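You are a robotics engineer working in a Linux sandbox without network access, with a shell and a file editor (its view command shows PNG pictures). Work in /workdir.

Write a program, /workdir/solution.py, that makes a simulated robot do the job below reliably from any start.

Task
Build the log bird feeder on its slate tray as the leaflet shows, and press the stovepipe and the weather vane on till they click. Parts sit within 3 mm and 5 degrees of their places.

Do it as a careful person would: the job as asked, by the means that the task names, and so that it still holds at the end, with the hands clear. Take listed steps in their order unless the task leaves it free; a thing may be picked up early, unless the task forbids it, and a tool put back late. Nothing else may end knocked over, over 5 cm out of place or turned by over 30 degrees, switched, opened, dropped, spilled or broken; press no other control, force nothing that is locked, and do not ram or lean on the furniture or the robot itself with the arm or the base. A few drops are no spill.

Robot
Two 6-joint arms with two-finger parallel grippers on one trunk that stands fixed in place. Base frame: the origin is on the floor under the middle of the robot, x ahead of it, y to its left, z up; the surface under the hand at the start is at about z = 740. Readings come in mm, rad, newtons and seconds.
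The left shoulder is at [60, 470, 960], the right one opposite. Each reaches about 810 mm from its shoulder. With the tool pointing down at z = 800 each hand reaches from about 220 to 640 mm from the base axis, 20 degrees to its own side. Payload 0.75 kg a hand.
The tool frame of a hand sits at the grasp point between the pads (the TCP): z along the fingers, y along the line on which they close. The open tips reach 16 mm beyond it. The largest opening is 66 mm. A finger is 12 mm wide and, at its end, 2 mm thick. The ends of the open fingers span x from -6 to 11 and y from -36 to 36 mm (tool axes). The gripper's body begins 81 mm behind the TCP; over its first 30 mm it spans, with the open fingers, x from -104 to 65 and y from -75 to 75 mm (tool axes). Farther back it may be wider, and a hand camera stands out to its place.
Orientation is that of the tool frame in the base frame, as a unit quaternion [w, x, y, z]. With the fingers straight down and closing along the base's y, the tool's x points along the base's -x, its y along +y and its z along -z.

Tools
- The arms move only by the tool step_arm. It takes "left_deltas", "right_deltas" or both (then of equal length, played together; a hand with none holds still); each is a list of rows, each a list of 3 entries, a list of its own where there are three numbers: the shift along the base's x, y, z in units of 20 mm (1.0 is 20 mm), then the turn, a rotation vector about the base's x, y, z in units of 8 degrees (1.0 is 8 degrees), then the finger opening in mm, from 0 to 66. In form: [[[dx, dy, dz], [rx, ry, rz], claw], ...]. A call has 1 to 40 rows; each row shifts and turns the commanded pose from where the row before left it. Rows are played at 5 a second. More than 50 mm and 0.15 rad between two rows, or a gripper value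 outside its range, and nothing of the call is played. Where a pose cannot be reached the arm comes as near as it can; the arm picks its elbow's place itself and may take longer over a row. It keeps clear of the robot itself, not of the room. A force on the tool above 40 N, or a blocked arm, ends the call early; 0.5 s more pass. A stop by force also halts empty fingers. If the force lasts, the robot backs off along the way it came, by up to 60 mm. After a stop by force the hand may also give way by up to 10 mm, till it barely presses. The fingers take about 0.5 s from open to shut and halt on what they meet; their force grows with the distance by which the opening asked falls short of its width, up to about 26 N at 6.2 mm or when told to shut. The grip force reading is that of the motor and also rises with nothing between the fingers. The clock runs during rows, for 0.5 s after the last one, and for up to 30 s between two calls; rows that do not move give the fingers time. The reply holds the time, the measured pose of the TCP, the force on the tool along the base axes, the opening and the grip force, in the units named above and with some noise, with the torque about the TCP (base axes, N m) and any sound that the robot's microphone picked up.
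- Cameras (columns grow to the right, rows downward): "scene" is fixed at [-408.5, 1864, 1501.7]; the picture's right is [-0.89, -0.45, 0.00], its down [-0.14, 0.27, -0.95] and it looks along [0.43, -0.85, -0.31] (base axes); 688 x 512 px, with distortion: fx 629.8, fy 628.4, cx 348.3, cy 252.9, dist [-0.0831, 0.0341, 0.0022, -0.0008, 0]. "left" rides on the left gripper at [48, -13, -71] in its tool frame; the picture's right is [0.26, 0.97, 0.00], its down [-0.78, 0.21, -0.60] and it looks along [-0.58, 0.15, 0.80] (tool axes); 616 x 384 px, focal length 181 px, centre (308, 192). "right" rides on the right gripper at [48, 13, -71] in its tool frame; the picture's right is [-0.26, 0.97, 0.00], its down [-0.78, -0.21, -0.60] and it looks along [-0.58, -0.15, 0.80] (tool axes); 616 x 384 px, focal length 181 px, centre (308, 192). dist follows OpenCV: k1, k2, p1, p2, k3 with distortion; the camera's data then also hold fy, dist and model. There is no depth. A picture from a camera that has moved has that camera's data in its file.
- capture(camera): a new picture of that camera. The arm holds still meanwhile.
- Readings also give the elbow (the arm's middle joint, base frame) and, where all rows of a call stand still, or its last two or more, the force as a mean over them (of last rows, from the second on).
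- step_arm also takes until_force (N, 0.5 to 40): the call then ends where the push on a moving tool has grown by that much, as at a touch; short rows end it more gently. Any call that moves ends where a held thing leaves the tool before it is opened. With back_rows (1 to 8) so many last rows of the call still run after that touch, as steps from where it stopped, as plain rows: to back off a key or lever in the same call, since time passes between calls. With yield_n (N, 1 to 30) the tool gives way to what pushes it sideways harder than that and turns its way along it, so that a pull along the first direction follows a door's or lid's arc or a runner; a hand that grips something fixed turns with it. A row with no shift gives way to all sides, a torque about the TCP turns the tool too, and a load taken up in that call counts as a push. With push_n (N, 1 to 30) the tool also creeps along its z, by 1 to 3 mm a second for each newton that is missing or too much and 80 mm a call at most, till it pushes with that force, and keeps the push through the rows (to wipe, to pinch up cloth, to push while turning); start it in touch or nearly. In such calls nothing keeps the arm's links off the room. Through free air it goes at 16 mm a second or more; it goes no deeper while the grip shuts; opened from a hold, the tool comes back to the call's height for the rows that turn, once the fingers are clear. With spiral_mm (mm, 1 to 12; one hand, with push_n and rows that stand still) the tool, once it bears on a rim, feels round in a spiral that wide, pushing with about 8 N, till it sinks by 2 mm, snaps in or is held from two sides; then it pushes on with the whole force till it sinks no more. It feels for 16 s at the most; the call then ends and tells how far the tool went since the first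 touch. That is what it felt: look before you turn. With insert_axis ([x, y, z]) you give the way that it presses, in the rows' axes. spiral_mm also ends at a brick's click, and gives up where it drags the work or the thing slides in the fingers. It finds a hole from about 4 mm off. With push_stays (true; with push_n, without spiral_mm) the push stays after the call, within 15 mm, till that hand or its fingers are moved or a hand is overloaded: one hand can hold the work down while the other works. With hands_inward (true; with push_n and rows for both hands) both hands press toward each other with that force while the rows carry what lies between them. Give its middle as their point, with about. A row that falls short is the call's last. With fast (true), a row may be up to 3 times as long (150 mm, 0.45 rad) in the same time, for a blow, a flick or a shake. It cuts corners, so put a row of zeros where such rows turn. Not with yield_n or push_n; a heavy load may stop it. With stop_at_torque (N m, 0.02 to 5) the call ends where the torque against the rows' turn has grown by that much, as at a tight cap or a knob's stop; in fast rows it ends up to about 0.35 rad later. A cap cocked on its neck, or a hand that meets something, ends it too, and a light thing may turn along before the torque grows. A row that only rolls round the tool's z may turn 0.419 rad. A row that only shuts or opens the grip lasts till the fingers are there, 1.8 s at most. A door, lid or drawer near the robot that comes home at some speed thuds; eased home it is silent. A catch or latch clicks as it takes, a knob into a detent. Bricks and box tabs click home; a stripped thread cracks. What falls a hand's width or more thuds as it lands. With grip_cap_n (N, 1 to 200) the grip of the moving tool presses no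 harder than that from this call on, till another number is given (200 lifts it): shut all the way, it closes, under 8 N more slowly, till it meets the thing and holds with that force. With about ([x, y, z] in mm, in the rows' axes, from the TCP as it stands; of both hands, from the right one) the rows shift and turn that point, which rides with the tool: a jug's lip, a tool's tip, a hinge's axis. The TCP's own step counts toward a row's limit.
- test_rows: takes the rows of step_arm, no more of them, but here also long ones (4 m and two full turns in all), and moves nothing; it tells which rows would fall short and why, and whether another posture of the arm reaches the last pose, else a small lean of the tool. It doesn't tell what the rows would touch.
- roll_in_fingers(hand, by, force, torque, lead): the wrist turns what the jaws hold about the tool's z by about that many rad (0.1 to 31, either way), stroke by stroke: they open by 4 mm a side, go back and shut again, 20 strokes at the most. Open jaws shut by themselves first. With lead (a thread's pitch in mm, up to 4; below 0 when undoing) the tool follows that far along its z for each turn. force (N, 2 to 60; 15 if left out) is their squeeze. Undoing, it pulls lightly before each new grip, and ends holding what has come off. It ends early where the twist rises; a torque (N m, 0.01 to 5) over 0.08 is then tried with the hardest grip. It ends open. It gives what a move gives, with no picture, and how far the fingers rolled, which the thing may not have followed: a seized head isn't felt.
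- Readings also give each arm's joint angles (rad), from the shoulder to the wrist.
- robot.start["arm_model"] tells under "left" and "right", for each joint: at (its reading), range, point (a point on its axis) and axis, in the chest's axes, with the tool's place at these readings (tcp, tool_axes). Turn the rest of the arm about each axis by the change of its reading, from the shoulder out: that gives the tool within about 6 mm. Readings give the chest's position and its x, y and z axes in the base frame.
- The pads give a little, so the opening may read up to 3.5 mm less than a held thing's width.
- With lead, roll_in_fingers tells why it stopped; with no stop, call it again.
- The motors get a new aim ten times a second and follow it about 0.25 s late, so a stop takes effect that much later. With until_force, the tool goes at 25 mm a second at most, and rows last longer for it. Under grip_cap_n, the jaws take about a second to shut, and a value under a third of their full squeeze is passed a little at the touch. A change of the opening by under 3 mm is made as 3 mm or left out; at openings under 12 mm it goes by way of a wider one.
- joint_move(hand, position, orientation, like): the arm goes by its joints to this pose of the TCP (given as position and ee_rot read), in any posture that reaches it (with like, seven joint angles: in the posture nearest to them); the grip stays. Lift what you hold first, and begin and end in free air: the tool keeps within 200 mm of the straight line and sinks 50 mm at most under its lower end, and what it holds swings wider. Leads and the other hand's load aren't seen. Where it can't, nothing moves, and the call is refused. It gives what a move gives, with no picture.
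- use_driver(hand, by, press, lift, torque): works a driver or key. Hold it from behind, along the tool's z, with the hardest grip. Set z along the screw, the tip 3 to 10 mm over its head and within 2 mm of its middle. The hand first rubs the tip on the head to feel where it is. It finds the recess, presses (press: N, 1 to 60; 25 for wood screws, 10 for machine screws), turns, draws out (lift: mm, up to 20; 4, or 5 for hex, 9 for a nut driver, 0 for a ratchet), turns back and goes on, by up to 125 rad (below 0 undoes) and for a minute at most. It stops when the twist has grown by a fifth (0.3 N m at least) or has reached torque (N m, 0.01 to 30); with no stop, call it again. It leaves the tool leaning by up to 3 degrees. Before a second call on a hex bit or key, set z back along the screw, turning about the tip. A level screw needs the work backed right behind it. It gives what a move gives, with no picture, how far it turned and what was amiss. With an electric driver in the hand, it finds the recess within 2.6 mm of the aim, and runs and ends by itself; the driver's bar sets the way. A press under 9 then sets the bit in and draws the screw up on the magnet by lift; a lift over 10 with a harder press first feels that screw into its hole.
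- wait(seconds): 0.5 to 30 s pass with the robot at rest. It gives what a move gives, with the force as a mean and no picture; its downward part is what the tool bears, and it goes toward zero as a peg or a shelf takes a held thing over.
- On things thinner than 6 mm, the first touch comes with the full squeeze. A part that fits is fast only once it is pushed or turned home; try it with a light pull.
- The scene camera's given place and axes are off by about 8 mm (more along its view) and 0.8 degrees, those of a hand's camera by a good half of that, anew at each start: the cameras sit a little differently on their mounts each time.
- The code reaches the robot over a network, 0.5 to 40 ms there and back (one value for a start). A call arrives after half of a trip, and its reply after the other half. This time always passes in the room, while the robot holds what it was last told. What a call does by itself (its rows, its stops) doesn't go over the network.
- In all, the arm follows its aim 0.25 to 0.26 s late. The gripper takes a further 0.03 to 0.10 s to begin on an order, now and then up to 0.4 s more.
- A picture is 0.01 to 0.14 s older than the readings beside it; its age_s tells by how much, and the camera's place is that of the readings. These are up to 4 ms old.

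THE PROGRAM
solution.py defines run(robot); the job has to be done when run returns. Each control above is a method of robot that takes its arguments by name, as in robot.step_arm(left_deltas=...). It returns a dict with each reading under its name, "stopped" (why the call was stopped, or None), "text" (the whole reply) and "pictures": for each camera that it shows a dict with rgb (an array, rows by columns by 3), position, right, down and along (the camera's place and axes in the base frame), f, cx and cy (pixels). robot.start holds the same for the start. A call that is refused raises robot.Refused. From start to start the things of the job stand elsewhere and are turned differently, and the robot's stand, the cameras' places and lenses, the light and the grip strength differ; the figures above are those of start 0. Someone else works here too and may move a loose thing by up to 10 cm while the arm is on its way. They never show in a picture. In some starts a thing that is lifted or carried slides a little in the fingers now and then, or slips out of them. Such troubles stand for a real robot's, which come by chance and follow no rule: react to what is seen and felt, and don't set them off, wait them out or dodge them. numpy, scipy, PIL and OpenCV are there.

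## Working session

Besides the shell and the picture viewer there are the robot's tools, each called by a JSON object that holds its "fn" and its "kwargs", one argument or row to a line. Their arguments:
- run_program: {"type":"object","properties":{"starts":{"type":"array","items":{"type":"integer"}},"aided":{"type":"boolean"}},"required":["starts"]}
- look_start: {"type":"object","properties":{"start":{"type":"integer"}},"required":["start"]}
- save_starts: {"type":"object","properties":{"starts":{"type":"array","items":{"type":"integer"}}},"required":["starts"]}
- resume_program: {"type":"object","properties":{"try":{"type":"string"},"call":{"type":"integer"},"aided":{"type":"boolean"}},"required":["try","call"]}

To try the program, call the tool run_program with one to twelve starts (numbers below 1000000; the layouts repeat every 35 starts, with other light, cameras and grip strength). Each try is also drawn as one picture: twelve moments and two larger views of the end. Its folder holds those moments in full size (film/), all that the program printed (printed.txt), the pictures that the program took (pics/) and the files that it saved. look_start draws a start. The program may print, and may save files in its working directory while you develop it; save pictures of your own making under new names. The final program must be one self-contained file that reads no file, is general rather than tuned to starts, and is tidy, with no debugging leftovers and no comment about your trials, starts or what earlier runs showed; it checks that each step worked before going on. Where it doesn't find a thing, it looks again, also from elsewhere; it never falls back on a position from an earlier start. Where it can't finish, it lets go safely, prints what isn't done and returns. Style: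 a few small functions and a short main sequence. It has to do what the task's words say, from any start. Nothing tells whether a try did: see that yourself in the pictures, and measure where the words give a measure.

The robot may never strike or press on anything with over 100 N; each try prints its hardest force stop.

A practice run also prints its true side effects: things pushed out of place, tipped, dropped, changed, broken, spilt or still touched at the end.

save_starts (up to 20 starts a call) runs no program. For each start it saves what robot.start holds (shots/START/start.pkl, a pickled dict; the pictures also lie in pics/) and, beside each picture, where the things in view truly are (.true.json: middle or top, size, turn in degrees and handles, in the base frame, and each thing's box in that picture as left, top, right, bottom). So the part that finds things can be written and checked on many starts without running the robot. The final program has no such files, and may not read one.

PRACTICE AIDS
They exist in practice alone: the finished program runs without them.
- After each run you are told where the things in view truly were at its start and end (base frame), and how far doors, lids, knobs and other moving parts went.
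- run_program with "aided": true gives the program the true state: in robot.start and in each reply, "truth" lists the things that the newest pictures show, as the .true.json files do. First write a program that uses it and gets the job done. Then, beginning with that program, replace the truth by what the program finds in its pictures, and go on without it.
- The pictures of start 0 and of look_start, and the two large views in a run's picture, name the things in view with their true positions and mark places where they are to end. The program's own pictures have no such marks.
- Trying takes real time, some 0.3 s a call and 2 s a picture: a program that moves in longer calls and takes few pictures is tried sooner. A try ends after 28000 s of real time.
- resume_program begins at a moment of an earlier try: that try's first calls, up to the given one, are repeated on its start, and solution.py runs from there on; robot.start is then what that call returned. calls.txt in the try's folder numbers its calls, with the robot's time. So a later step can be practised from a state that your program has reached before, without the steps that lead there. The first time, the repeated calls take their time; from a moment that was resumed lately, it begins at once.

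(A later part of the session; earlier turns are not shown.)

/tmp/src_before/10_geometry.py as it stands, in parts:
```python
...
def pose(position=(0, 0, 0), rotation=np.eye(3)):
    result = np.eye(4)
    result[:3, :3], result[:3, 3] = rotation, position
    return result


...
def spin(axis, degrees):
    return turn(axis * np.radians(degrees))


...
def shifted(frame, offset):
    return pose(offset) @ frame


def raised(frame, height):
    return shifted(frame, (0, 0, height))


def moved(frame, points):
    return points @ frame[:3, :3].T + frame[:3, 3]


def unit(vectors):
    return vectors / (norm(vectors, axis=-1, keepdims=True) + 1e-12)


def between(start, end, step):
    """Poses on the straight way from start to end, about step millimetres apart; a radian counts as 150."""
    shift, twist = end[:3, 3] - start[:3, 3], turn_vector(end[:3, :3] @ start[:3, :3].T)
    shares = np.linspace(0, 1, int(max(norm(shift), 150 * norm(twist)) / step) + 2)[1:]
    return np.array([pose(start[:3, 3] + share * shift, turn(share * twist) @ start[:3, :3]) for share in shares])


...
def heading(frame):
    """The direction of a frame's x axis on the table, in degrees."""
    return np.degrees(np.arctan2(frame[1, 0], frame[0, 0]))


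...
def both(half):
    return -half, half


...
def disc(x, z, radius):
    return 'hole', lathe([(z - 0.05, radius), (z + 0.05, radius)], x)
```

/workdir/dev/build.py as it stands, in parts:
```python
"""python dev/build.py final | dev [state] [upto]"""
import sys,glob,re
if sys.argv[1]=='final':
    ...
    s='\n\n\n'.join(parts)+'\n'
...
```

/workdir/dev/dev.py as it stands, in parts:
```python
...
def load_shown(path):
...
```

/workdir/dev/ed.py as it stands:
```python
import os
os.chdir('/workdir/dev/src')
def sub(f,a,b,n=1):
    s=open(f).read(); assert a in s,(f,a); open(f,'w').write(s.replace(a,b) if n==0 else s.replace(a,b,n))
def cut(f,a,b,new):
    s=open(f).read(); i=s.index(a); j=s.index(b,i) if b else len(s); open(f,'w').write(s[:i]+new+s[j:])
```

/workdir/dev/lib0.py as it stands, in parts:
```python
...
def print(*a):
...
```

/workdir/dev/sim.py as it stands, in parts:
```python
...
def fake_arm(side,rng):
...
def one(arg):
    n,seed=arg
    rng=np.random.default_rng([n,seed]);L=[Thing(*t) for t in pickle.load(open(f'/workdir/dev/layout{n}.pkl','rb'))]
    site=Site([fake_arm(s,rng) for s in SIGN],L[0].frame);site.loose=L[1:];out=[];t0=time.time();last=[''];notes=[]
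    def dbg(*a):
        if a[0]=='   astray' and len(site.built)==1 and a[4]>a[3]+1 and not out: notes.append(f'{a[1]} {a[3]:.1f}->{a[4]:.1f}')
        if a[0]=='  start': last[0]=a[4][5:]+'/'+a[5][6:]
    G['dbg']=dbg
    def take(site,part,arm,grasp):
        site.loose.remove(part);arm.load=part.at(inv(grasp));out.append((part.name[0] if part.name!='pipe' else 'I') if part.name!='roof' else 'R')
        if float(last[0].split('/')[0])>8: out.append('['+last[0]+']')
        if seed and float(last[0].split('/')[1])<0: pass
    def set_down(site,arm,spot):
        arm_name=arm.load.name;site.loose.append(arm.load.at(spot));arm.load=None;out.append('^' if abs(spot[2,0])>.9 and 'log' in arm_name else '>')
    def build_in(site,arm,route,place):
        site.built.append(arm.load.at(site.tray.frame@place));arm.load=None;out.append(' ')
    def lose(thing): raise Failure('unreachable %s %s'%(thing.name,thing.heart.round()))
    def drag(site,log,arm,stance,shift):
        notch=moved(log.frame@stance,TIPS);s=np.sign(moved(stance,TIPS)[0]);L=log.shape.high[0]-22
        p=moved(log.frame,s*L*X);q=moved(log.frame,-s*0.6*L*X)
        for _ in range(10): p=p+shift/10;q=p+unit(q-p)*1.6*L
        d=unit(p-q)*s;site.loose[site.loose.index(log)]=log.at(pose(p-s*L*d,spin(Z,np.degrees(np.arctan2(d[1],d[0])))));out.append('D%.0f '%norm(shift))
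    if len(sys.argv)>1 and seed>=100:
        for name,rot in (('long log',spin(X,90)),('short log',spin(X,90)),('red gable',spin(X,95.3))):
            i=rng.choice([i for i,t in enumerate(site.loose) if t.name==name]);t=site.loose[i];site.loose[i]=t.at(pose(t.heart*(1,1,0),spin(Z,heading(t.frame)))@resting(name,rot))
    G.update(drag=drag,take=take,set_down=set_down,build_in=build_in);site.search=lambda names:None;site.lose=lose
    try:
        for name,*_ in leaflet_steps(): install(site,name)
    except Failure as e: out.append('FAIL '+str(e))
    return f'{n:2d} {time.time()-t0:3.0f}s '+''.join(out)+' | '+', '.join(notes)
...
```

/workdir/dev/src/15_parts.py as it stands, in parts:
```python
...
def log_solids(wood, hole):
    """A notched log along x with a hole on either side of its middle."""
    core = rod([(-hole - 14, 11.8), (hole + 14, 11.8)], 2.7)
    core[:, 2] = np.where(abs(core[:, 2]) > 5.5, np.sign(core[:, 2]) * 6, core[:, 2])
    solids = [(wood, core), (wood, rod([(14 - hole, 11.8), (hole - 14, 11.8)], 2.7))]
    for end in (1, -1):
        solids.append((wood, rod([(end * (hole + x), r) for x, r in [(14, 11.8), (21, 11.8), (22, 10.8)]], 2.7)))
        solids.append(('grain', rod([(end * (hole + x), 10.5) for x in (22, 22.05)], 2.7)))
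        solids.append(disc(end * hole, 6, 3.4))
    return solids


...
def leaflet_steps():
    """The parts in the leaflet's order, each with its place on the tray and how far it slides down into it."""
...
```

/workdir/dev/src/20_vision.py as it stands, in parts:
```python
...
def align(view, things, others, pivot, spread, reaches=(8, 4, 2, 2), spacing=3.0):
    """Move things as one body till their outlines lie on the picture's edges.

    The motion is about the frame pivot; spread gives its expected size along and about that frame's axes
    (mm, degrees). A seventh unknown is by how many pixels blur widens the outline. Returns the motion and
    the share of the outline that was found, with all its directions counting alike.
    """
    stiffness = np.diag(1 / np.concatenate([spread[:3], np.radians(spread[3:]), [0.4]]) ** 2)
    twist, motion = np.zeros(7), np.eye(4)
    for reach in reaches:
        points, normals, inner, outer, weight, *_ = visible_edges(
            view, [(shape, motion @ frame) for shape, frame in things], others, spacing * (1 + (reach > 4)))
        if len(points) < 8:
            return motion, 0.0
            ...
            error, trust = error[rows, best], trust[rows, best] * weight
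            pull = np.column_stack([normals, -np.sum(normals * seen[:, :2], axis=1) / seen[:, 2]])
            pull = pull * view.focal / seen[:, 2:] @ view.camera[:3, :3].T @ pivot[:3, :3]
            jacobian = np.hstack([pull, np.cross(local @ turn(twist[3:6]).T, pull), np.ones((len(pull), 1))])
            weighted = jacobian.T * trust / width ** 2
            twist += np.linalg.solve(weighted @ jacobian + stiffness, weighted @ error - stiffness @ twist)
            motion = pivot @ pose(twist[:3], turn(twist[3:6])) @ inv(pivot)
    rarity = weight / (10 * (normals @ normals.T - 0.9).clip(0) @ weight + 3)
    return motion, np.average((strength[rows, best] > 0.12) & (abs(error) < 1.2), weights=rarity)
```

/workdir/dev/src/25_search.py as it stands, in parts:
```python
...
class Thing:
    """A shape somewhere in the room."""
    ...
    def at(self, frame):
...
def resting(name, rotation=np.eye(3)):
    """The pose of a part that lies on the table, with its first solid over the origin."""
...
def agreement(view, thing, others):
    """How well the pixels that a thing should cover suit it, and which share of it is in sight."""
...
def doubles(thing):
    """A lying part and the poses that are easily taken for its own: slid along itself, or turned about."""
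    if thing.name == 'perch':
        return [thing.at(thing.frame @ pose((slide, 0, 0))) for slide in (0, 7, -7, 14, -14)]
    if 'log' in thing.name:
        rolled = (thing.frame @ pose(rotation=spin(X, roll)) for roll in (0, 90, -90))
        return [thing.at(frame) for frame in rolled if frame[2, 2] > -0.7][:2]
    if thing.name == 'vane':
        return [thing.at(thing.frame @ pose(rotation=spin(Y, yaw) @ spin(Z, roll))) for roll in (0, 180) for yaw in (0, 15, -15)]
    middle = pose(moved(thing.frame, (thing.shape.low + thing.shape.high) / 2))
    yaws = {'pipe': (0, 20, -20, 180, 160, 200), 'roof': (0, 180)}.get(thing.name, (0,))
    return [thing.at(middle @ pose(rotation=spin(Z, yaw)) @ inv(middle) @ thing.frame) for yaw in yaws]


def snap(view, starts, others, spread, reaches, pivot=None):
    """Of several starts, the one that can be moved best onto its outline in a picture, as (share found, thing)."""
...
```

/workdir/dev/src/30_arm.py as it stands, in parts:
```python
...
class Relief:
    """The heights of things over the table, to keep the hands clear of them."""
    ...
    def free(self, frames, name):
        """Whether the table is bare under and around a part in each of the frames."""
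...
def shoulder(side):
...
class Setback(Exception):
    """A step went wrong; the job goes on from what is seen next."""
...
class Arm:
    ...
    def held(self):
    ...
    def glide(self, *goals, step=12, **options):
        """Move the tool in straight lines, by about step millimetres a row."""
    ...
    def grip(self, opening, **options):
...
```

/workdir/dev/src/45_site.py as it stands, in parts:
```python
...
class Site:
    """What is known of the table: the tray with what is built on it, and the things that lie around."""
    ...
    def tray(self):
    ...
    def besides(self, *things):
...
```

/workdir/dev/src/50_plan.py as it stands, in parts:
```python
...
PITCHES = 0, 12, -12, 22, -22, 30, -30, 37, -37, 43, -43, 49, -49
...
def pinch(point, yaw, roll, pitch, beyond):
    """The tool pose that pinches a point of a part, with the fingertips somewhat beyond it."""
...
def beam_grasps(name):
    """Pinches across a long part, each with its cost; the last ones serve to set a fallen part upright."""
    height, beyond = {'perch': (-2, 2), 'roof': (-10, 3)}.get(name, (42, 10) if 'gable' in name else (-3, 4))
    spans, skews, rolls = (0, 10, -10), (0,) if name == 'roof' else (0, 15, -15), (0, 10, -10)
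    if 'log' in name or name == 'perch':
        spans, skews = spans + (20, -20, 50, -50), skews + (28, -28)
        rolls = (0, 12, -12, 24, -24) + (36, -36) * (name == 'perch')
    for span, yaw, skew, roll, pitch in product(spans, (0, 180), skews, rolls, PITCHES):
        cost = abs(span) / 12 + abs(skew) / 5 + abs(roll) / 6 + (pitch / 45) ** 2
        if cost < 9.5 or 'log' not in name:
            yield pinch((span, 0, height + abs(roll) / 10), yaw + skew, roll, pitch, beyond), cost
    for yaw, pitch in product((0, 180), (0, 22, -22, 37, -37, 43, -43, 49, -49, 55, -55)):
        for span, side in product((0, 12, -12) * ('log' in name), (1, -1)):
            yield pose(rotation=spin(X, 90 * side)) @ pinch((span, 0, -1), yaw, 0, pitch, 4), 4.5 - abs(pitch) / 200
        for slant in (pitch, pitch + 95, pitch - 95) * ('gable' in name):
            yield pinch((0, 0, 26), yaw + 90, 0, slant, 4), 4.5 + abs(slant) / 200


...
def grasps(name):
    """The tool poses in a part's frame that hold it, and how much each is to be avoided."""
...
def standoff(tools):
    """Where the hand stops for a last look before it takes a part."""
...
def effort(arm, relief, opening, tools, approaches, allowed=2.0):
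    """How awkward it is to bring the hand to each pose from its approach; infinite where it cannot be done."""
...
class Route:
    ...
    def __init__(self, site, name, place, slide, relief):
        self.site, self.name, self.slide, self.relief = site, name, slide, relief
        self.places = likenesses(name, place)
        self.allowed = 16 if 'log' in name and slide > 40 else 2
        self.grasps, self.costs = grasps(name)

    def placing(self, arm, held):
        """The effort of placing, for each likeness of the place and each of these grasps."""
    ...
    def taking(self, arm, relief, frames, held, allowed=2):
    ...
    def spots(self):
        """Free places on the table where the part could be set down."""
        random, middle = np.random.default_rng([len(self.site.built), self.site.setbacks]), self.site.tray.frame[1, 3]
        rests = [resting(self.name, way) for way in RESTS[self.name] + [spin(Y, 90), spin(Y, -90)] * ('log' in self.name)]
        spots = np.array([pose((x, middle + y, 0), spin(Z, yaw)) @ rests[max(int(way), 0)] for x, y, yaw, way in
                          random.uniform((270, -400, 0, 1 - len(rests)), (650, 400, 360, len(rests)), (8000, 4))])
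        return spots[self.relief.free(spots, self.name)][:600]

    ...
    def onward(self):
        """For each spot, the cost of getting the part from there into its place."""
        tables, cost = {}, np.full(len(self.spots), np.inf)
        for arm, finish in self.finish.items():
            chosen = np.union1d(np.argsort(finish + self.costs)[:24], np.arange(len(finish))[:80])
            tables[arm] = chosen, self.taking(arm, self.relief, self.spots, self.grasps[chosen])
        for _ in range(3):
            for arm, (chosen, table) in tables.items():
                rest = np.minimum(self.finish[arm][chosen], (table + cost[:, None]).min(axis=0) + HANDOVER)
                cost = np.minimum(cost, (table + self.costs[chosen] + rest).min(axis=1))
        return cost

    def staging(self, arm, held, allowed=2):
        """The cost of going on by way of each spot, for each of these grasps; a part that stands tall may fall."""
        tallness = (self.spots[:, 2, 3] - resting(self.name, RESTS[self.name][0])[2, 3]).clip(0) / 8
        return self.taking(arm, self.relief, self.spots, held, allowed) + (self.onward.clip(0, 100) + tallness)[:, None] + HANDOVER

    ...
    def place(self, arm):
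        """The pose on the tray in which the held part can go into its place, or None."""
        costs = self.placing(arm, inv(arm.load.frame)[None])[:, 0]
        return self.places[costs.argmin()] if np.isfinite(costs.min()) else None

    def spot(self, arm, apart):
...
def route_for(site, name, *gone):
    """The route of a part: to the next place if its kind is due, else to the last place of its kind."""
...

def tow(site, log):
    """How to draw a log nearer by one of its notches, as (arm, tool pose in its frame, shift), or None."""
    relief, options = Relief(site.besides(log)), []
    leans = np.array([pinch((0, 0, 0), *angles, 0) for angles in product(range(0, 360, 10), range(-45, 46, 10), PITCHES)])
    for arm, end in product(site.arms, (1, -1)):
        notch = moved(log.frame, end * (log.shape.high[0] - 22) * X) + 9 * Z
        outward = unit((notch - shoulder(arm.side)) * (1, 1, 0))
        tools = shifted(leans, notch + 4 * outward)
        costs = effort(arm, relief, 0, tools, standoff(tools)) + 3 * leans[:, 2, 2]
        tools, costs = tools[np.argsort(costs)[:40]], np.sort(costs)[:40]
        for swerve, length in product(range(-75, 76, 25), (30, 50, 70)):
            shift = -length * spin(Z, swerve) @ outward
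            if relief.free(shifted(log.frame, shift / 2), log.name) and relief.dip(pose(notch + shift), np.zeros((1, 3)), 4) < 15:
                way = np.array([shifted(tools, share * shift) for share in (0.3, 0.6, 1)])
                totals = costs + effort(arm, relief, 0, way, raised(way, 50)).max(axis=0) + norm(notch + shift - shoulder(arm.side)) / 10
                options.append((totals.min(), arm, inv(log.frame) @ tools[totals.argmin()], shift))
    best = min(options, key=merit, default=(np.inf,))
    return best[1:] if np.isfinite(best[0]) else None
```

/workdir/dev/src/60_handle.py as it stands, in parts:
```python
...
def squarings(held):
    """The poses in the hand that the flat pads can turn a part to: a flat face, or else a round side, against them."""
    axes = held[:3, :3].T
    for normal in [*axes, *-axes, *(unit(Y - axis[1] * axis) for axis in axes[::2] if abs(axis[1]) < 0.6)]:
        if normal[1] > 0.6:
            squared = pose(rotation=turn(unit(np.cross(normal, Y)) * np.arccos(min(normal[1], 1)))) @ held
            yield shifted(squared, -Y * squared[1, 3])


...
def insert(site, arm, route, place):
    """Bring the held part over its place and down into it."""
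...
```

View /tmp/a.png

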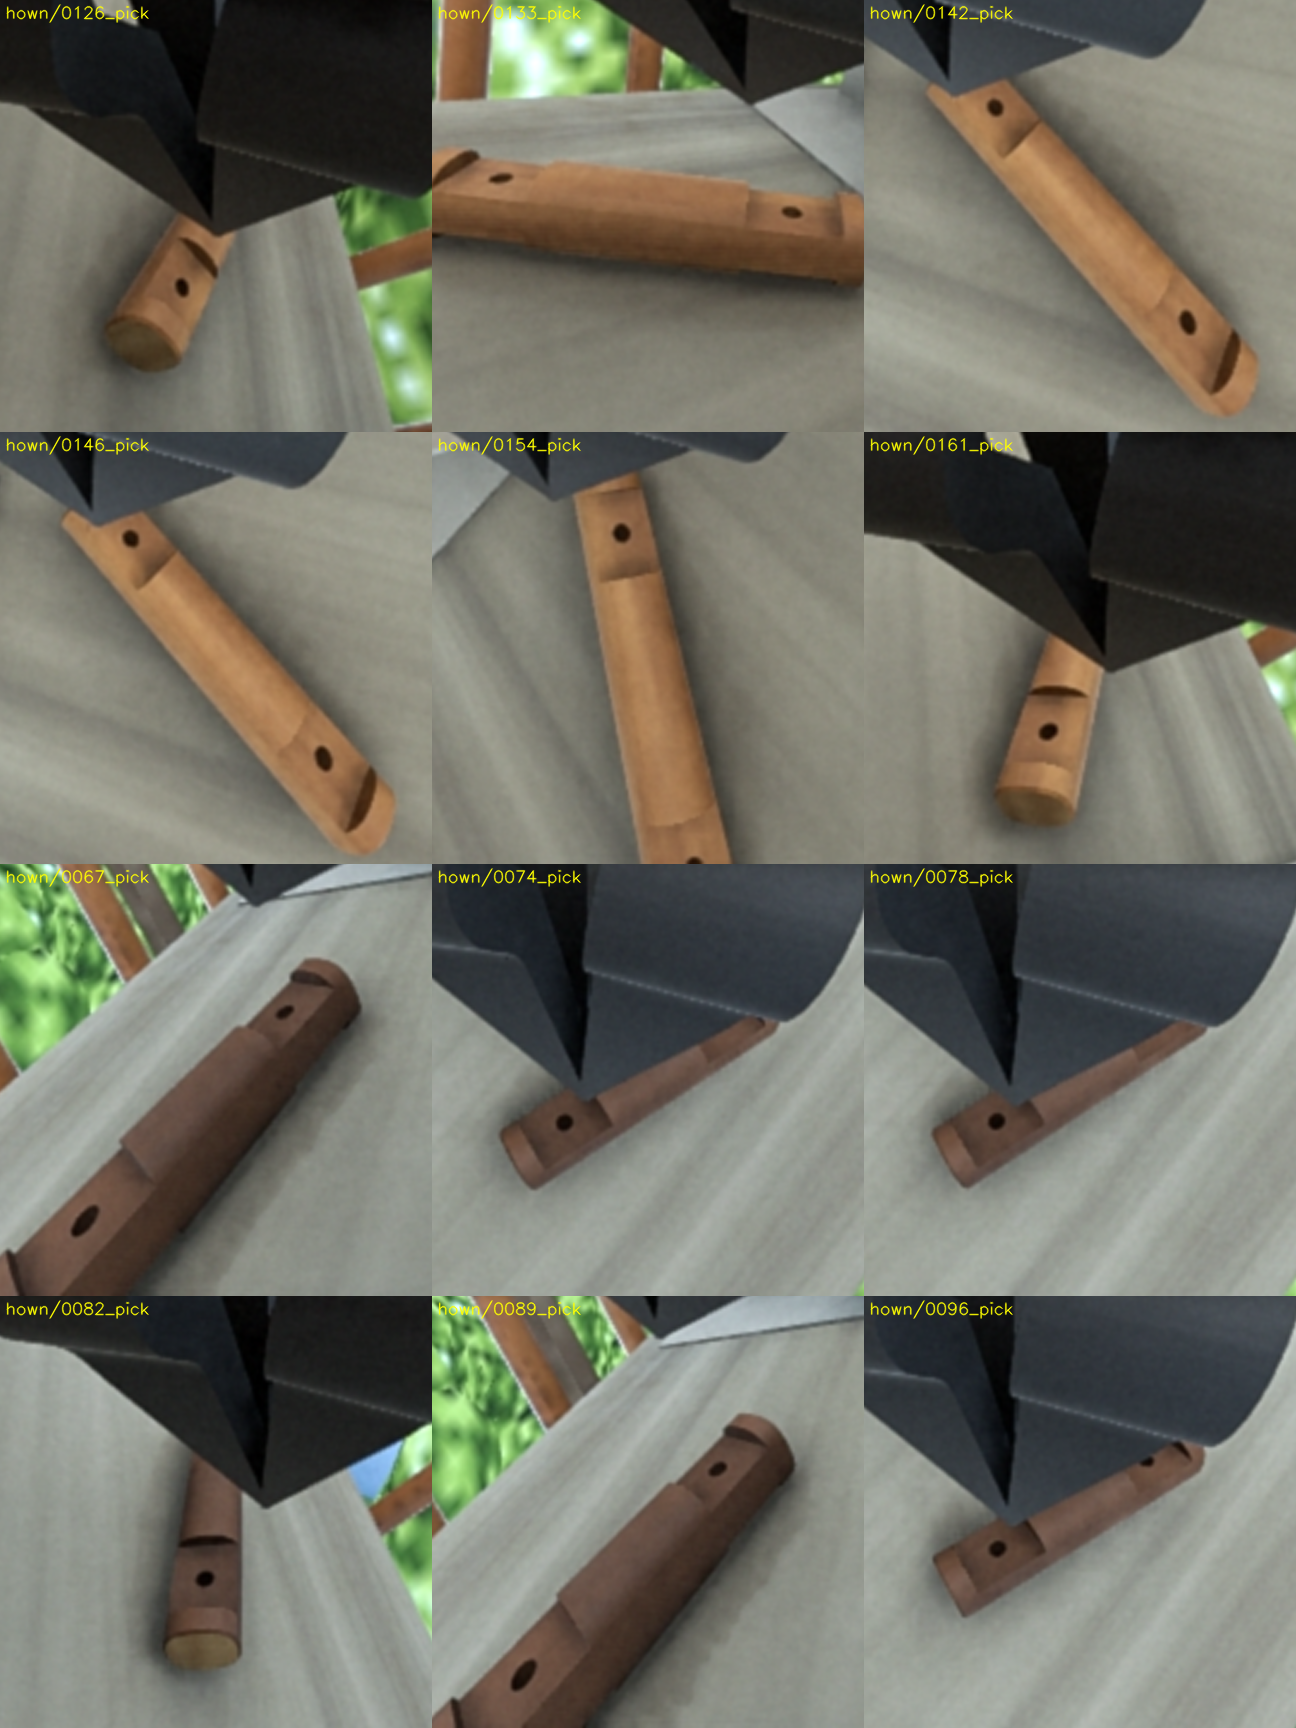

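```bash
cd /workdir; cat > /tmp/t_roll.py <<'E'
import sys; sys.path.insert(0,'/workdir/dev')
from dev import *
fs=sorted(glob.glob('/workdir/runs/034_start*/shown/*pick.pkl'))+['/workdir/runs/033_start36/shown/0319_pick.pkl']
for f in fs:
    v,T,O=load_shown(f);t=T[0];base=pose(t.frame[:3,3],spin(Z,heading(t.frame)));out=[]
    for r in range(-90,90,15):
        s=t.at(base@pose(rotation=spin(X,r)));found,seen=snap(v,[s],O,(5,5,2,8,1,7),(12,8,4,2,2),s.frame)
        out.append((found*agreement(v,seen,O)[0],found,np.degrees(np.arctan2(seen.frame[2,1],seen.frame[2,2])),seen.frame[2,3]))
    out.sort(reverse=True);print(f[-35:],'was %.0f'%np.degrees(np.arctan2(t.frame[2,1],t.frame[2,2])),[dev_s for dev_s in ['%.2f/%.2f %.0f z%.0f'%o for o in out[:7]]])
E
OMP_NUM_THREADS=1 python /tmp/t_roll.py
```

```text
runs/034_start1/shown/0071_pick.pkl was -0 ['0.98/1.00 -3 z751', '0.97/1.00 -1 z751', '0.96/0.99 0 z752', '0.94/0.96 77 z750', '0.89/0.91 70 z751', '0.87/0.89 -97 z751', '0.80/0.81 22 z752']
uns/034_start10/shown/0126_pick.pkl was -0 ['0.92/0.96 0 z754', '0.87/0.90 13 z753', '0.86/0.90 4 z753', '0.83/0.86 -9 z753', '0.73/0.77 -69 z753', '0.67/0.71 -56 z753', '0.67/0.70 -87 z753']
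uns/034_start10/shown/0133_pick.pkl was -0 ['0.95/0.99 -2 z753', '0.94/0.98 -2 z753', '0.93/0.96 -3 z753', '0.91/0.97 68 z752', '0.90/0.95 67 z752', '0.89/0.93 68 z752', '0.67/0.68 29 z752']
uns/034_start10/shown/0142_pick.pkl was 128 ['0.97/1.00 -47 z753', '0.97/1.00 -48 z753', '0.96/0.99 -49 z753', '0.91/0.93 -55 z752', '0.90/0.92 -41 z753', '0.63/0.64 41 z752', '0.62/0.64 23 z753']
uns/034_start10/shown/0146_pick.pkl was 128 ['0.97/1.00 -48 z753', '0.97/1.00 -49 z753', '0.97/1.00 -47 z753', '0.94/0.96 -44 z753', '0.92/0.95 -57 z752', '0.63/0.67 10 z753', '0.62/0.64 -13 z753']
uns/034_start10/shown/0154_pick.pkl was 111 ['0.95/1.00 -49 z754', '0.94/0.99 -50 z754', '0.83/0.87 -54 z753', '0.77/0.80 -39 z754', '0.73/0.77 -62 z753', '0.65/0.68 -10 z753', '0.60/0.63 4 z753']
uns/034_start10/shown/0161_pick.pkl was 90 ['0.89/0.96 -52 z752', '0.89/0.93 -33 z752', '0.81/0.88 -61 z752', '0.79/0.85 -49 z753', '0.79/0.83 -23 z752', '0.70/0.77 27 z752', '0.69/0.77 14 z752']
uns/034_start20/shown/0096_pick.pkl was -0 ['0.99/1.00 -1 z751', '0.99/1.00 -1 z751', '0.98/1.00 -2 z751', '0.98/1.00 76 z750', '0.98/1.00 -3 z751', '0.97/0.99 -4 z751', '0.87/0.88 67 z751']
uns/034_start20/shown/0103_pick.pkl was -0 ['0.97/0.99 -2 z752', '0.97/0.98 -1 z752', '0.97/0.98 -3 z752', '0.96/0.98 -2 z752', '0.95/0.97 78 z751', '0.95/0.97 81 z751', '0.94/0.96 -4 z752']
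uns/034_start20/shown/0110_pick.pkl was 90 ['0.99/1.00 -41 z752', '0.98/1.00 -48 z753', '0.98/0.99 -46 z753', '0.97/0.99 -52 z752', '0.90/0.92 -35 z752', '0.79/0.84 99 z750', '0.72/0.75 40 z753']
uns/034_start20/shown/0114_pick.pkl was 90 ['0.99/0.99 -45 z753', '0.98/0.99 -49 z752', '0.98/0.99 -41 z752', '0.90/0.91 -35 z752', '0.85/0.86 -55 z752', '0.75/0.78 99 z750', '0.71/0.74 37 z753']
uns/034_start20/shown/0121_pick.pkl was 133 ['0.99/1.00 -44 z753', '0.99/1.00 -46 z753', '0.99/1.00 -45 z753', '0.99/1.00 -47 z753', '0.98/1.00 -47 z753', '0.75/0.76 21 z751', '0.72/0.73 5 z752']
uns/034_start20/shown/0125_pick.pkl was 133 ['1.00/1.00 -47 z753', '0.99/1.00 -48 z753', '0.99/0.99 -44 z753', '0.99/0.99 -46 z753', '0.99/0.99 -46 z753', '0.75/0.77 6 z753', '0.75/0.76 10 z753']
uns/034_start26/shown/0067_pick.pkl was -0 ['0.98/1.00 -1 z750', '0.98/1.00 -0 z750', '0.98/1.00 -1 z750', '0.97/1.00 -1 z750', '0.90/0.92 65 z749', '0.82/0.83 63 z749', '0.81/0.82 63 z749']
uns/034_start26/shown/0074_pick.pkl was 0 ['0.91/0.97 -48 z752', '0.91/0.97 -45 z753', '0.82/0.85 -35 z753', '0.78/0.83 10 z752', '0.77/0.82 -64 z751', '0.77/0.81 -58 z752', '0.76/0.80 -0 z752']
uns/034_start26/shown/0078_pick.pkl was 121 ['0.96/1.00 -48 z752', '0.96/1.00 -45 z753', '0.89/0.91 -36 z753', '0.79/0.80 -15 z753', '0.72/0.78 11 z752', '0.71/0.76 7 z752', '0.71/0.77 -69 z753']
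uns/034_start26/shown/0082_pick.pkl was 121 ['0.96/1.00 -43 z753', '0.95/1.00 -46 z752', '0.91/0.95 -37 z753', '0.84/0.89 -26 z752', '0.78/0.84 4 z751', '0.77/0.83 -62 z751', '0.74/0.81 -75 z751']
uns/034_start26/shown/0089_pick.pkl was -0 ['0.96/1.00 -1 z750', '0.96/1.00 -0 z750', '0.96/1.00 -2 z750', '0.96/1.00 -1 z750', '0.93/0.97 73 z749', '0.92/0.94 70 z749', '0.91/0.93 69 z749']
uns/034_start26/shown/0096_pick.pkl was 124 ['0.95/1.00 -45 z752', '0.94/0.98 -48 z752', '0.93/0.98 -54 z751', '0.89/0.91 -34 z752', '0.77/0.78 -16 z753', '0.76/0.81 -66 z751', '0.72/0.75 12 z751']
uns/033_start36/shown/0319_pick.pkl was -0 ['0.90/0.94 -90 z751', '0.89/0.93 89 z751', '0.86/0.92 -74 z751', '0.83/0.90 78 z751', '0.78/0.84 -73 z751', '0.61/0.70 -59 z750', '0.56/0.68 48 z749']
```

```bash
cd /workdir/dev; cat > e_.py <<'E'
from ed import *
cut('50_plan.py','def tow(site',None,'''def tow(site, log):
    """How to steer a log nearer by one of its notches, as (arm, tool pose in its frame, shift), or None."""
    relief, options = Relief(site.besides(log)), []
    leans = np.array([pinch((0, 0, 0), *angles, 0) for angles in product(range(0, 360, 10), range(-45, 46, 10), PITCHES)])
    for arm, end in product(site.arms, (1, -1)):
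        ahead = end * spin(Z, heading(log.frame)) @ X
        notch = log.heart + (log.shape.high[0] - 22) * ahead + 9 * Z
        tools = shifted(leans, notch)
        costs = effort(arm, relief, 0, tools, standoff(tools)) + 3 * leans[:, 2, 2]
        tools, costs = tools[np.argsort(costs)[:40]], np.sort(costs)[:40]
        for swerve, length in product((0, 18, -18, 35, -35), (40, 70, 100)):
            shift = length * spin(Z, swerve) @ ahead
            before, after = norm(np.array([notch, notch + shift]) - shoulder(arm.side), axis=1)
            trailing = pose(notch + shift, spin(Z, swerve * length / 150)) @ pose(-notch) @ log.frame
            if after < before - 10 and relief.free(between(log.frame, trailing, 35), log.name).all():
                way = np.array([shifted(tools, share * shift) for share in (0.25, 0.5, 0.75, 1)])
                totals = costs + effort(arm, relief, 0, way, raised(way, 50)).max(axis=0) + after / 10
                options.append((totals.min(), arm, inv(log.frame) @ tools[totals.argmin()], shift))
    best = min(options, key=merit, default=(np.inf,))
    return best[1:] if np.isfinite(best[0]) else None
''')
sub('15_parts.py',"        solids.append(disc(end * hole, 6, 3.4))","        solids += [disc(end * hole, z, 3.4) for z in both(6)]")
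sub('20_vision.py',"""    return motion, np.average((strength[rows, best] > 0.12) & (abs(error) < 1.2), weights=rarity)""",
"""    found, rim = (strength[rows, best] > 0.12) & (abs(error) < 1.2), inner == MATERIAL['hole']
    return motion, np.average(found, weights=rarity) + 0.15 * found[rim].sum() / (rim.sum() + 3)""")
sub('20_vision.py',"with all its directions counting alike.","with all its directions counting alike and holes counting extra.")
sub('25_search.py',"""        rolled = (thing.frame @ pose(rotation=spin(X, roll)) for roll in (0, 90, -90))
        return [thing.at(frame) for frame in rolled if frame[2, 2] > -0.7][:2]
""","""        now = 45 * round(np.degrees(np.arctan2(*thing.frame[2, 1:3])) / 45)
        pitch = np.degrees(np.arcsin(thing.frame[2, 0].clip(-1, 1)))
        level = pose(thing.heart, spin(Z, heading(thing.frame)) @ spin(Y, -pitch))
        return [thing.at(level @ pose(rotation=spin(X, (now + roll + 45) % 180 - 45))) for roll in (0, 45, 90, 135)]
""")
sub('../sim.py',"notch=moved(log.frame@stance,TIPS);","")
E
python e_.py; cd ..; cat > /tmp/t_roll.py <<'E'
import sys; sys.path.insert(0,'/workdir/dev')
from dev import *
from multiprocessing import Pool
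fs=sorted(glob.glob('/workdir/runs/034_start*/shown/*pick.pkl')+glob.glob('/workdir/runs/033_start*/shown/*pick.pkl')+glob.glob('/workdir/runs/029_start*/shown/*pick.pkl'))
def one(f):
    v,T,O=load_shown(f);t=T[0]
    if 'log' not in t.name: return
    base=t.at(pose(t.frame[:3,3],spin(Z,heading(t.frame))));out=[]
    for s in doubles(base):
        found,seen=snap(v,[s],O,(5,5,2,0.6,0.6,7),(20,12,8,4,2,2));out.append(found)
    return f[-35:],t.name,np.array(out)
with Pool(2) as p: R=[r for r in p.map(one,fs) if r]
m=np.array([r[2][0]-r[2][1:].max() for r in R]);print(len(R),np.percentile(m,[5,10,25,50]))
for r,x in zip(R,m):
    if x<0.08: print(*r)
E
OMP_NUM_THREADS=1 python /tmp/t_roll.py;  for s in 0 1; do OMP_NUM_THREADS=1 python dev/sim.py $s 20 10 26 1; done
```

```text
123 [-0.39 -0.23  0.2   0.3 ]
uns/029_start20/shown/1018_pick.pkl short log [0.29 0.44 0.43 0.34]
uns/033_start36/shown/0217_pick.pkl long log [0.89 0.76 0.65 0.92]
uns/033_start36/shown/0319_pick.pkl long log [0.67 0.74 0.98 0.58]
uns/033_start36/shown/0399_pick.pkl long log [0.61 0.68 1.01 0.63]
uns/033_start40/shown/0136_pick.pkl long log [0. 0. 0. 0.]
uns/033_start45/shown/0161_pick.pkl long log [0. 0. 0. 0.]
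uns/033_start45/shown/0390_pick.pkl long log [0.94 0.66 0.88 0.82]
uns/033_start45/shown/0399_pick.pkl long log [0.37 0.23 0.33 0.33]
uns/033_start45/shown/0788_pick.pkl long log [0.36 0.33 0.13 0.24]
uns/033_start45/shown/0885_pick.pkl long log [0.36 0.37 0.16 0.23]
uns/034_start10/shown/0142_pick.pkl long log [0.56 0.6  0.64 1.12]
uns/034_start10/shown/0146_pick.pkl long log [0.58 0.62 0.67 1.12]
uns/034_start10/shown/0154_pick.pkl long log [0.62 0.45 0.56 1.13]
uns/034_start10/shown/0161_pick.pkl long log [0.78 0.64 0.72 1.01]
uns/034_start20/shown/0110_pick.pkl short log [0.75 0.71 0.83 1.13]
uns/034_start20/shown/0114_pick.pkl short log [0.77 0.72 0.79 1.13]
uns/034_start20/shown/0121_pick.pkl short log [0.73 0.58 0.56 1.14]
uns/034_start20/shown/0125_pick.pkl short log [0.7  0.62 0.61 1.13]
uns/034_start26/shown/0074_pick.pkl short log [0.87 0.59 0.71 1.09]
uns/034_start26/shown/0078_pick.pkl short log [0.74 0.56 0.63 1.13]
uns/034_start26/shown/0082_pick.pkl short log [0.87 0.78 0.91 1.13]
uns/034_start26/shown/0096_pick.pkl short log [0.74 0.53 0.67 1.13]
20  30s D40 p p l l s s l l s s l l s[8.9/2.2]>D100 s s g r R>R I[20.0/10.9] v>v  | 
10  16s p p[9.4/2.1]>p l l s s l l s s l D100 l s s g r R I v>v  | 
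26  22s p p[9.6/4.4]>p l>l l s s l l s>s s l l s[8.2/2.2]>s D100 s[10.8/4.2] g r R I[11.0/4.3]>I v>v  | 
 1  14s D70 p p l l s s l l s s l l[10.4/4.1] s s[9.7/4.2]>s g r R I v[18.8/5.3]>v>v  | 
20  28s D40 p p l l s s l l s s l l s[9.6/4.1]>D100 s s g r R>R I[20.0/10.9] v>v  | 
10  14s p p[10.1/4.1]>p l l s s l l s s l D100 l s s g r R I v>v  | 
26  18s p p[9.5/4.4]>p l l s s l l s>s s l l s>s D100 s[9.8/4.2] g r R I[11.0/4.3]>I v>v  | 
 1  14s D70 p p l l s s l l s s l l[10.3/4.1] s s[9.6/4.2]>s g r R I v[18.8/5.3]>v>v  | 
```

```bash
cd /workdir; for r in runs/029_* runs/03[0-3]_*; do grep -v "settle" $r/dbg.txt | grep -A4 "start .* log.*grasp \([4-9]\|1[0-9]\)\." | grep "start\|gap\|load\|SETB" | head -24 | cut -c1-130 | sed "s/^/${r#runs/} /"; done | head -120
```

```text
029_start26   start short log [760.4 330.8 751.1] left cost 16.8 grasp 9.1 staged
029_start26     gap 24.50 [0.9 2.5 -0.1 -0.6 0.2 0.3]
029_start26     load 0.70 [3.3 3.5 1.8 6.2 -9.4 14.1]
033_start36   start long log [387.9 314.6 751.3] left cost 8.9 grasp 4.2 staged
033_start36     gap 21.80 [1.2 -1.6 -2.6 0.4 -0.1 0.2]
033_start36     load 0.93 [2.1 -2.0 -2.0 -0.9 -0.1 0.4]
033_start45   start long log [767.4 283.0 752.2] left cost 18.8 grasp 11.1 staged
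033_start45     gap 21.90 [-2.5 -7.0 -2.4 1.4 -0.4 -0.2]
033_start45   SETBACK stopped in row 3 (left hand): the held thing left the tool; the commanded pose is now the measured one
033_start45   start long log [784.5 272.1 752.0] left cost 21.7 grasp 13.8 staged
033_start45     gap 0.00 [0.9 6.6 4.0 0.2 -0.0 -0.2]
033_start45   SETBACK the fingers missed the long log
033_start45   start long log [783.1 272.2 752.0] left cost 21.4 grasp 13.6 staged
033_start45   SETBACK the long log is not where it was
033_start46   start short log [707.1 374.3 750.8] left cost 9.2 grasp 4.0 staged
033_start46     gap 25.20 [2.1 1.0 0.7 0.1 0.4 0.1]
033_start46     load 0.96 [0.4 0.4 -1.3 -4.6 -0.1 -0.0]
033_start46     load 0.99 [0.0 -0.1 -0.0 -0.4 -0.1 0.0]
033_start68   start short log [734.9 331.9 751.0] left cost 11.7 grasp 4.2 staged
033_start68     gap 25.30 [0.6 -1.2 -1.1 0.4 -0.2 0.2]
033_start68     load 0.96 [-1.3 -1.0 0.6 -0.0 0.0 -0.2]
033_start68   start short log [578.2 60.8 751.0] left cost 11.5 grasp 5.9 staged
033_start68     gap 25.30 [0.9 -2.4 -1.0 0.4 -0.1 0.5]
033_start68     load 0.94 [-1.3 -2.8 1.0 -2.1 1.1 0.8]
```

```bash
cd /workdir/dev; cat > e_.py <<'E'
from ed import *
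cut('25_search.py',"        now = 45 * round","    if thing.name == 'vane':","""        now = np.degrees(np.arctan2(*thing.frame[2, 1:3])) * (abs(thing.frame[2, 0]) < 0.7)
        rests = sorted((0, 45, -45, 90), key=lambda rest: abs((rest - now + 90) % 180 - 90))
        return [thing.at(thing.frame @ pose(rotation=spin(X, rest - now))) for rest in rests]
""")
sub('50_plan.py',"""        for span, side in product((0, 12, -12) * ('log' in name), (1, -1)):
            yield pose(rotation=spin(X, 90 * side)) @ pinch((span, 0, -1), yaw, 0, pitch, 4), 4.5 - abs(pitch) / 200
""","""        for span, roll in product((0, 12, -12) * ('log' in name), (45, -45, 90, -90)):
            yield pinch((span, 0, 0), yaw, roll, pitch, 4), 4.5 - abs(pitch) / 200
""")
cut('60_handle.py',"    axes = held[:3, :3].T","            squared =","""    x, y, z = held[:3, :3].T
    faces = unit(np.array([x, y, z, y + z, y - z]))
    for normal in [*faces, *-faces, *(unit(Y - axis[1] * axis) for axis in (x, z) if abs(axis[1]) < 0.62)]:
        if normal[1] > 0.78:
""")
sub('../sim.py',"(('long log',spin(X,90)),('short log',spin(X,90)),","(('long log',spin(X,90)),('short log',spin(X,90)),('long log',spin(X,45)),")
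E
python e_.py; cat >> hooks.py <<'E'
def drops(site,p=0.45,most=7):
    "let held parts fall on their way"
    rng=np.random.default_rng(int(abs(site.tray.frame[0,3])*1000));glide=Arm.glide;left=[most];last=[None]
    def g(self,*goals,step=12,**o):
        key=(len(site.built),self.load and self.load.name)
        if self.load and step==30 and left[0] and key!=last[0]:
            last[0]=key
            if rng.random()<p*DROPW.get(self.load.name,1):
                left[0]-=1;glide(self,*goals[:rng.integers(1,len(goals)+1)],step=30,rests=0);dbg('  DROP',self.load.name,self.held.heart)
                try: self.grip(66)
                finally: self.grip(0)
                raise Setback('injected drop')
        glide(self,*goals,step=step,**o)
    Arm.glide=g
DROPW={'long log':.5,'short log':.5}
E
cd ..; OMP_NUM_THREADS=1 python dev/sim.py 100 0 2 3 5 7 11 15 21
```

```text
 0  24s p g>p[9.7/4.2]>p l[8.5/2.3] l s s l>l l s>s s l[8.3/3.1] l[15.7/4.3]^l s[9.2/2.4]>s s[9.9/4.5] g FAIL unreachable red gable [ 503. -202.  752.] | 
 2  11s p p l l s s l l s s l l[15.6/4.3]^l s s[9.4/4.5] g FAIL unreachable red gable [ 456. -145.  752.] | 
 3  18s s[8.7/1.3]>p p>p l>l l s s l l s s l[9.6/4.2]>l l[15.8/4.3]^l s[11.6/4.2]>s s[14.5/4.3]^s g FAIL unreachable red gable [ 470. -258.  752.] | 
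 5  14s p p[8.5/4.0] l l s s l l s s l l[9.4/4.5]>l s s[9.4/4.5] g FAIL unreachable red gable [ 517. -169.  752.] | 
 7  13s p p l l s s l l s s l l[17.9/4.4]^l s[9.8/4.1]>s s[14.4/4.3]^s g FAIL unreachable red gable [ 515. -224.  752.] | 
11  14s p p[16.2/8.3]>p l l s s l l s s l l[15.6/4.3]^l s D100 s g FAIL unreachable red gable [ 516. -252.  752.] | 
15  26s p p l>l l[9.3/1.5]>l s s l>l l>l s s l[13.0/6.6]>l l[16.3/4.3]^l s>s D100 s>s g r[10.3/4.8] R I v[13.8/3.3]>v>v  | 
21  18s p p>p l l s s l l s s l D100 l s s[17.1/4.3]^s g>g FAIL unreachable red gable [ 530. -210.  752.] | 
```

```bash
cd /workdir; cat dev/t_find.py; OMP_NUM_THREADS=1 timeout 550 python dev/t_find.py 029_start1 033_start46 033_start36 033_start68 2>&1 | cut -c1-260
```

```text
import sys; sys.path.insert(0,'/workdir/dev')
from dev import *
from multiprocessing import Pool
def one(run):
    V,tray=survey_views(run);known=[Thing('tray',tray)];s=int(run.split('start')[1]);T=all_truth(s);t0=time.time();out=[]
    for name,n in KIT.items():
        R=find(V,name,known,n+1);known+=[t for q,t in R[:n]]
        for k,(q,t) in enumerate(R):
            d=min([norm(G[:2,3]-t.frame[:2,3]) for nn,G in T if nn==name]+[99])
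            if 'log' in name and k<4: continue
            out.append((name[:4]+':' if k==(4 if 'log' in name else 0) else '|' if k==n else '')+f"{q*100:.0f}"+('' if d<12 else f"<{d:.0f}>" if d<25 else f"@{t.heart[0]:.0f},{t.heart[1]:.0f}" if name in('perch','pipe','vane') else '?' if name in ('long log','short log') else ''))
    pickle.dump([(t.name,t.frame) for t in known],open(f'/workdir/dev/layout{s%35}.pkl','wb'))
    return f"{run[4:]} {round(time.time()-t0)}s "+' '.join(out)
if __name__=='__main__':
    with Pool(2) as p: print('\n'.join(p.map(one,sys.argv[1:])))
start1 24s leaf:67 |33 roof:85 red :82 |32 gree:81 |32 long:105 89 |39? shor:109 105 |55? perc:73 65 |31@524,215 pipe:96@368,-85 |20@545,-111 vane:75@641,-121 |26@240,-612
start46 23s leaf:62 roof:105 red :79 |36 gree:90 |37 long:106 96 |62? shor:107 98 |53? perc:76 65 pipe:87@682,-232 vane:81@573,-369
start36 25s leaf:75 |23 roof:81 red :66 |44 gree:86 |40 long:92 86 |43? shor:105 104 |44? perc:77 70 |38@524,215 pipe:94@365,-89 vane:83@638,-123 |25@234,-577
start68 25s leaf:69 |27 roof:95 red :88 |31 gree:90 |36 long:92 88 |50? shor:106 103 |46? perc:75 61 |28@812,264 pipe:90@530,-303 |27@492,-63 vane:79@585,-34
```

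```bash
cd /workdir; cat > /tmp/tg.py <<'E'
import sys; sys.path.insert(0,'/workdir/dev')
sys.argv=['x','0']
from sim import *
rng=np.random.default_rng([20,0])
L=[Thing(*t) for t in pickle.load(open(f'/workdir/dev/layout5.pkl','rb'))]
site=Site([fake_arm(s,rng) for s in SIGN],L[0].frame);site.loose=[t for t in L[1:] if t.name in('leaflet','red gable','roof')]
site.built+=[Thing(k,site.tray.frame@p) for k,p,_ in list(leaflet_steps())[:15]]
g=[t for t in site.loose if t.name=='red gable'][0];site.loose.remove(g)
route=route_for(site,'red gable');held,costs=grasps('red gable')
edge=np.flatnonzero(abs(held[:,0,1])>.7);print(len(held),len(edge),np.unique(np.degrees(np.arctan2(-held[edge,1,2],-held[edge,2,2])).round()))
print('spots',len(route.spots),np.isfinite(route.onward).sum(),(route.spots[:,2,2]>.9).sum())
for yaw in range(0,360,45):
  f=pose(g.heart*(1,1,0),spin(Z,yaw))@resting('red gable',spin(X,95.3))
  for arm in site.arms:
    pk=route.taking(arm,route.relief,f,held);ok=np.flatnonzero(np.isfinite(pk))
    if len(ok):
        st=route.staging(arm,held[ok]).min(axis=0);print(yaw,arm.side,len(ok),np.degrees(np.arctan2(-held[ok,1,2],-held[ok,2,2])).round()[:16],st.min())
E
OMP_NUM_THREADS=1 python /tmp/tg.py
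```

```text
762 60 [-150. -144. -138. -132. -117.  -95.  -73.  -58.  -55.  -52.  -49.  -46.  -43.  -40.  -37.  -22.   -0.   22.   37.   40.   43.   46.   49.   52.   55.   58.   73.   95.  117.  132.  138.  144.  150.]
spots 600 398 404
0 right 14 [ 43.  46.  49.  52.  55.  55.  58.  58.  73.  73.  95.  95. 117. 117.] 4.548150327914506
45 right 8 [ 73.  73.  95.  95. 117. 117. 132. 138.] 104.01458470665592
90 right 8 [ 95.  95. 117. 117. 132. 132. 138. 144.] 104.01458470665592
135 right 3 [ 95. 117. 117.] 104.01458470665592
180 right 8 [ 95.  95. 117. 117. 132. 132. 138. 144.] 104.01458470665592
225 right 8 [ 73.  95.  95. 117. 117. 132. 132. 138.] 104.01458470665592
270 right 12 [43. 46. 49. 52. 55. 55. 58. 58. 73. 73. 95. 95.] 4.548150327914506
315 right 6 [43. 46. 49. 73. 73. 95.] 4.548150327914506
```

```bash
cd /workdir/dev; cat > e_.py <<'E'
from ed import *
sub('50_plan.py',"""        self.grasps, self.costs = grasps(name)
""","""        self.grasps, self.costs = grasps(name)
        self.rests = [resting(name, way) for way in RESTS[name] + [spin(Y, 90), spin(Y, -90)] * ('log' in name)]
""")
sub('50_plan.py',"""        rests = [resting(self.name, way) for way in RESTS[self.name] + [spin(Y, 90), spin(Y, -90)] * ('log' in self.name)]
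        spots = np.array([pose((x, middle + y, 0), spin(Z, yaw)) @ rests[max(int(way), 0)] for x, y, yaw, way in
                          random.uniform((270, -400, 0, 1 - len(rests)), (650, 400, 360, len(rests)), (8000, 4))])
""","""        draws = random.uniform((270, middle - 400, 0, 1 - len(self.rests)), (650, middle + 400, 360, len(self.rests)), (8000, 4))
        spots = np.array([pose((x, y, 0), spin(Z, yaw)) @ self.rests[max(int(way), 0)] for x, y, yaw, way in draws])
""")
sub('50_plan.py',"""        for arm, finish in self.finish.items():
            chosen = np.union1d(np.argsort(finish + self.costs)[:24], np.arange(len(finish))[:80])
""","""        handy = np.hstack([np.flatnonzero((rest @ self.grasps)[:, 2, 2] < -0.5)[:60] for rest in self.rests])
        for arm, finish in self.finish.items():
            chosen = np.union1d(np.argsort(finish + self.costs)[:24], handy)
""")
sub('50_plan.py',"resting(self.name, RESTS[self.name][0])[2, 3]","self.rests[0][2, 3]")
E
python e_.py; cd ..; OMP_NUM_THREADS=1 python dev/sim.py 100 0 2 3 5 7 11 15 21 1 33
```

```text
 0  36s p g>p[9.7/4.2]>p l[8.5/2.3] l s s l>l l s>s s l[8.3/3.1] l[15.7/4.3]^l s[9.2/2.4]>s s[9.9/4.5] g r[18.3/5.0]>r[9.3/4.7] R I v>v  | 
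 2  20s p p l l s s l l s s l l[15.6/4.3]^l s s[9.4/4.5] g r[18.5/5.0]>r[9.5/4.7] R I v[14.4/3.1]>v>v  | 
 3  32s s[8.7/1.3]>p p>p l>l l s s l l s s l[9.6/4.2]>l l[15.8/4.3]^l s[11.6/4.2]>s s[14.5/4.3]^s g r[17.7/5.0]>r[8.7/4.7] R I v>v  | 
 5  19s p p[8.5/4.0] l l s s l l s s l l[9.4/4.5]>l s s[9.4/4.5] g r[17.9/5.1]>r[8.8/4.8] R I v>v  | 
 7  21s p p l l s s l l s s l l[17.9/4.4]^l s[9.8/4.1]>s s[14.4/4.3]^s g r[18.2/5.0]>r[9.3/4.8] R I v[8.9/1.9]>v  | 
11  21s p p[16.2/8.3]>p l l s s l l s s l l[15.6/4.3]^l s D100 s g r[18.5/5.0]>r[9.5/4.7] R I v[13.7/1.7]>v>v  | 
15  36s p p l>l l[9.3/1.5]>l s s l>l l>l s s l[13.0/6.6]>l l[16.3/4.3]^l s>s D100 s>s g r[10.3/4.8] R I v[13.8/3.3]>v>v  | 
21  23s p p>p l l s s l l s s l D100 l s s[17.1/4.3]^s g>g r[18.1/5.0]>r[8.9/4.7] R>R I v[9.7/1.9]>v  | 
 1  27s D70 p p l l s s l l s s l[12.0/4.1]>l l[16.2/4.4]^l s[9.8/4.2]>s s[10.0/4.5] g r[18.2/5.0]>r[9.2/4.7] R I v[18.6/5.3]>v>v  | 
33  23s p p l l s s l l s s l l[9.4/4.5]>l s[11.6/5.9]>s D100 s g r[18.6/5.0]>r[9.3/4.7] R I v[25.5/10.7]>v>v  | 
```

```bash
cd /workdir/dev; cat > e_.py <<'E'
from ed import *
sub('50_plan.py',"""        return self.places[costs.argmin()] if np.isfinite(costs.min()) else None
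""","""        askew = self.name in PINNED and abs(arm.load.frame[1, 1]) < 0.85
        return None if askew or np.isinf(costs.min()) else self.places[costs.argmin()]
""")
E
python e_.py; cd ..; OMP_NUM_THREADS=1 python dev/sim.py 100 5 15;  python dev/build.py dev - 19 drops
```

```text
 5  17s p p[8.5/4.0] l l s s l l s s l l[9.4/4.5]>l s s[9.4/4.5]>s g r[17.9/5.1]>r[8.8/4.8]>r R I v>v  | 
15  33s p p l>l l[9.3/1.5]>l s s l>l l>l s s l[13.0/6.6]>l l[16.3/4.3]^l s>s D100 s>s g r[10.3/4.8]>r R I v[13.8/3.3]>v>v  | 
```

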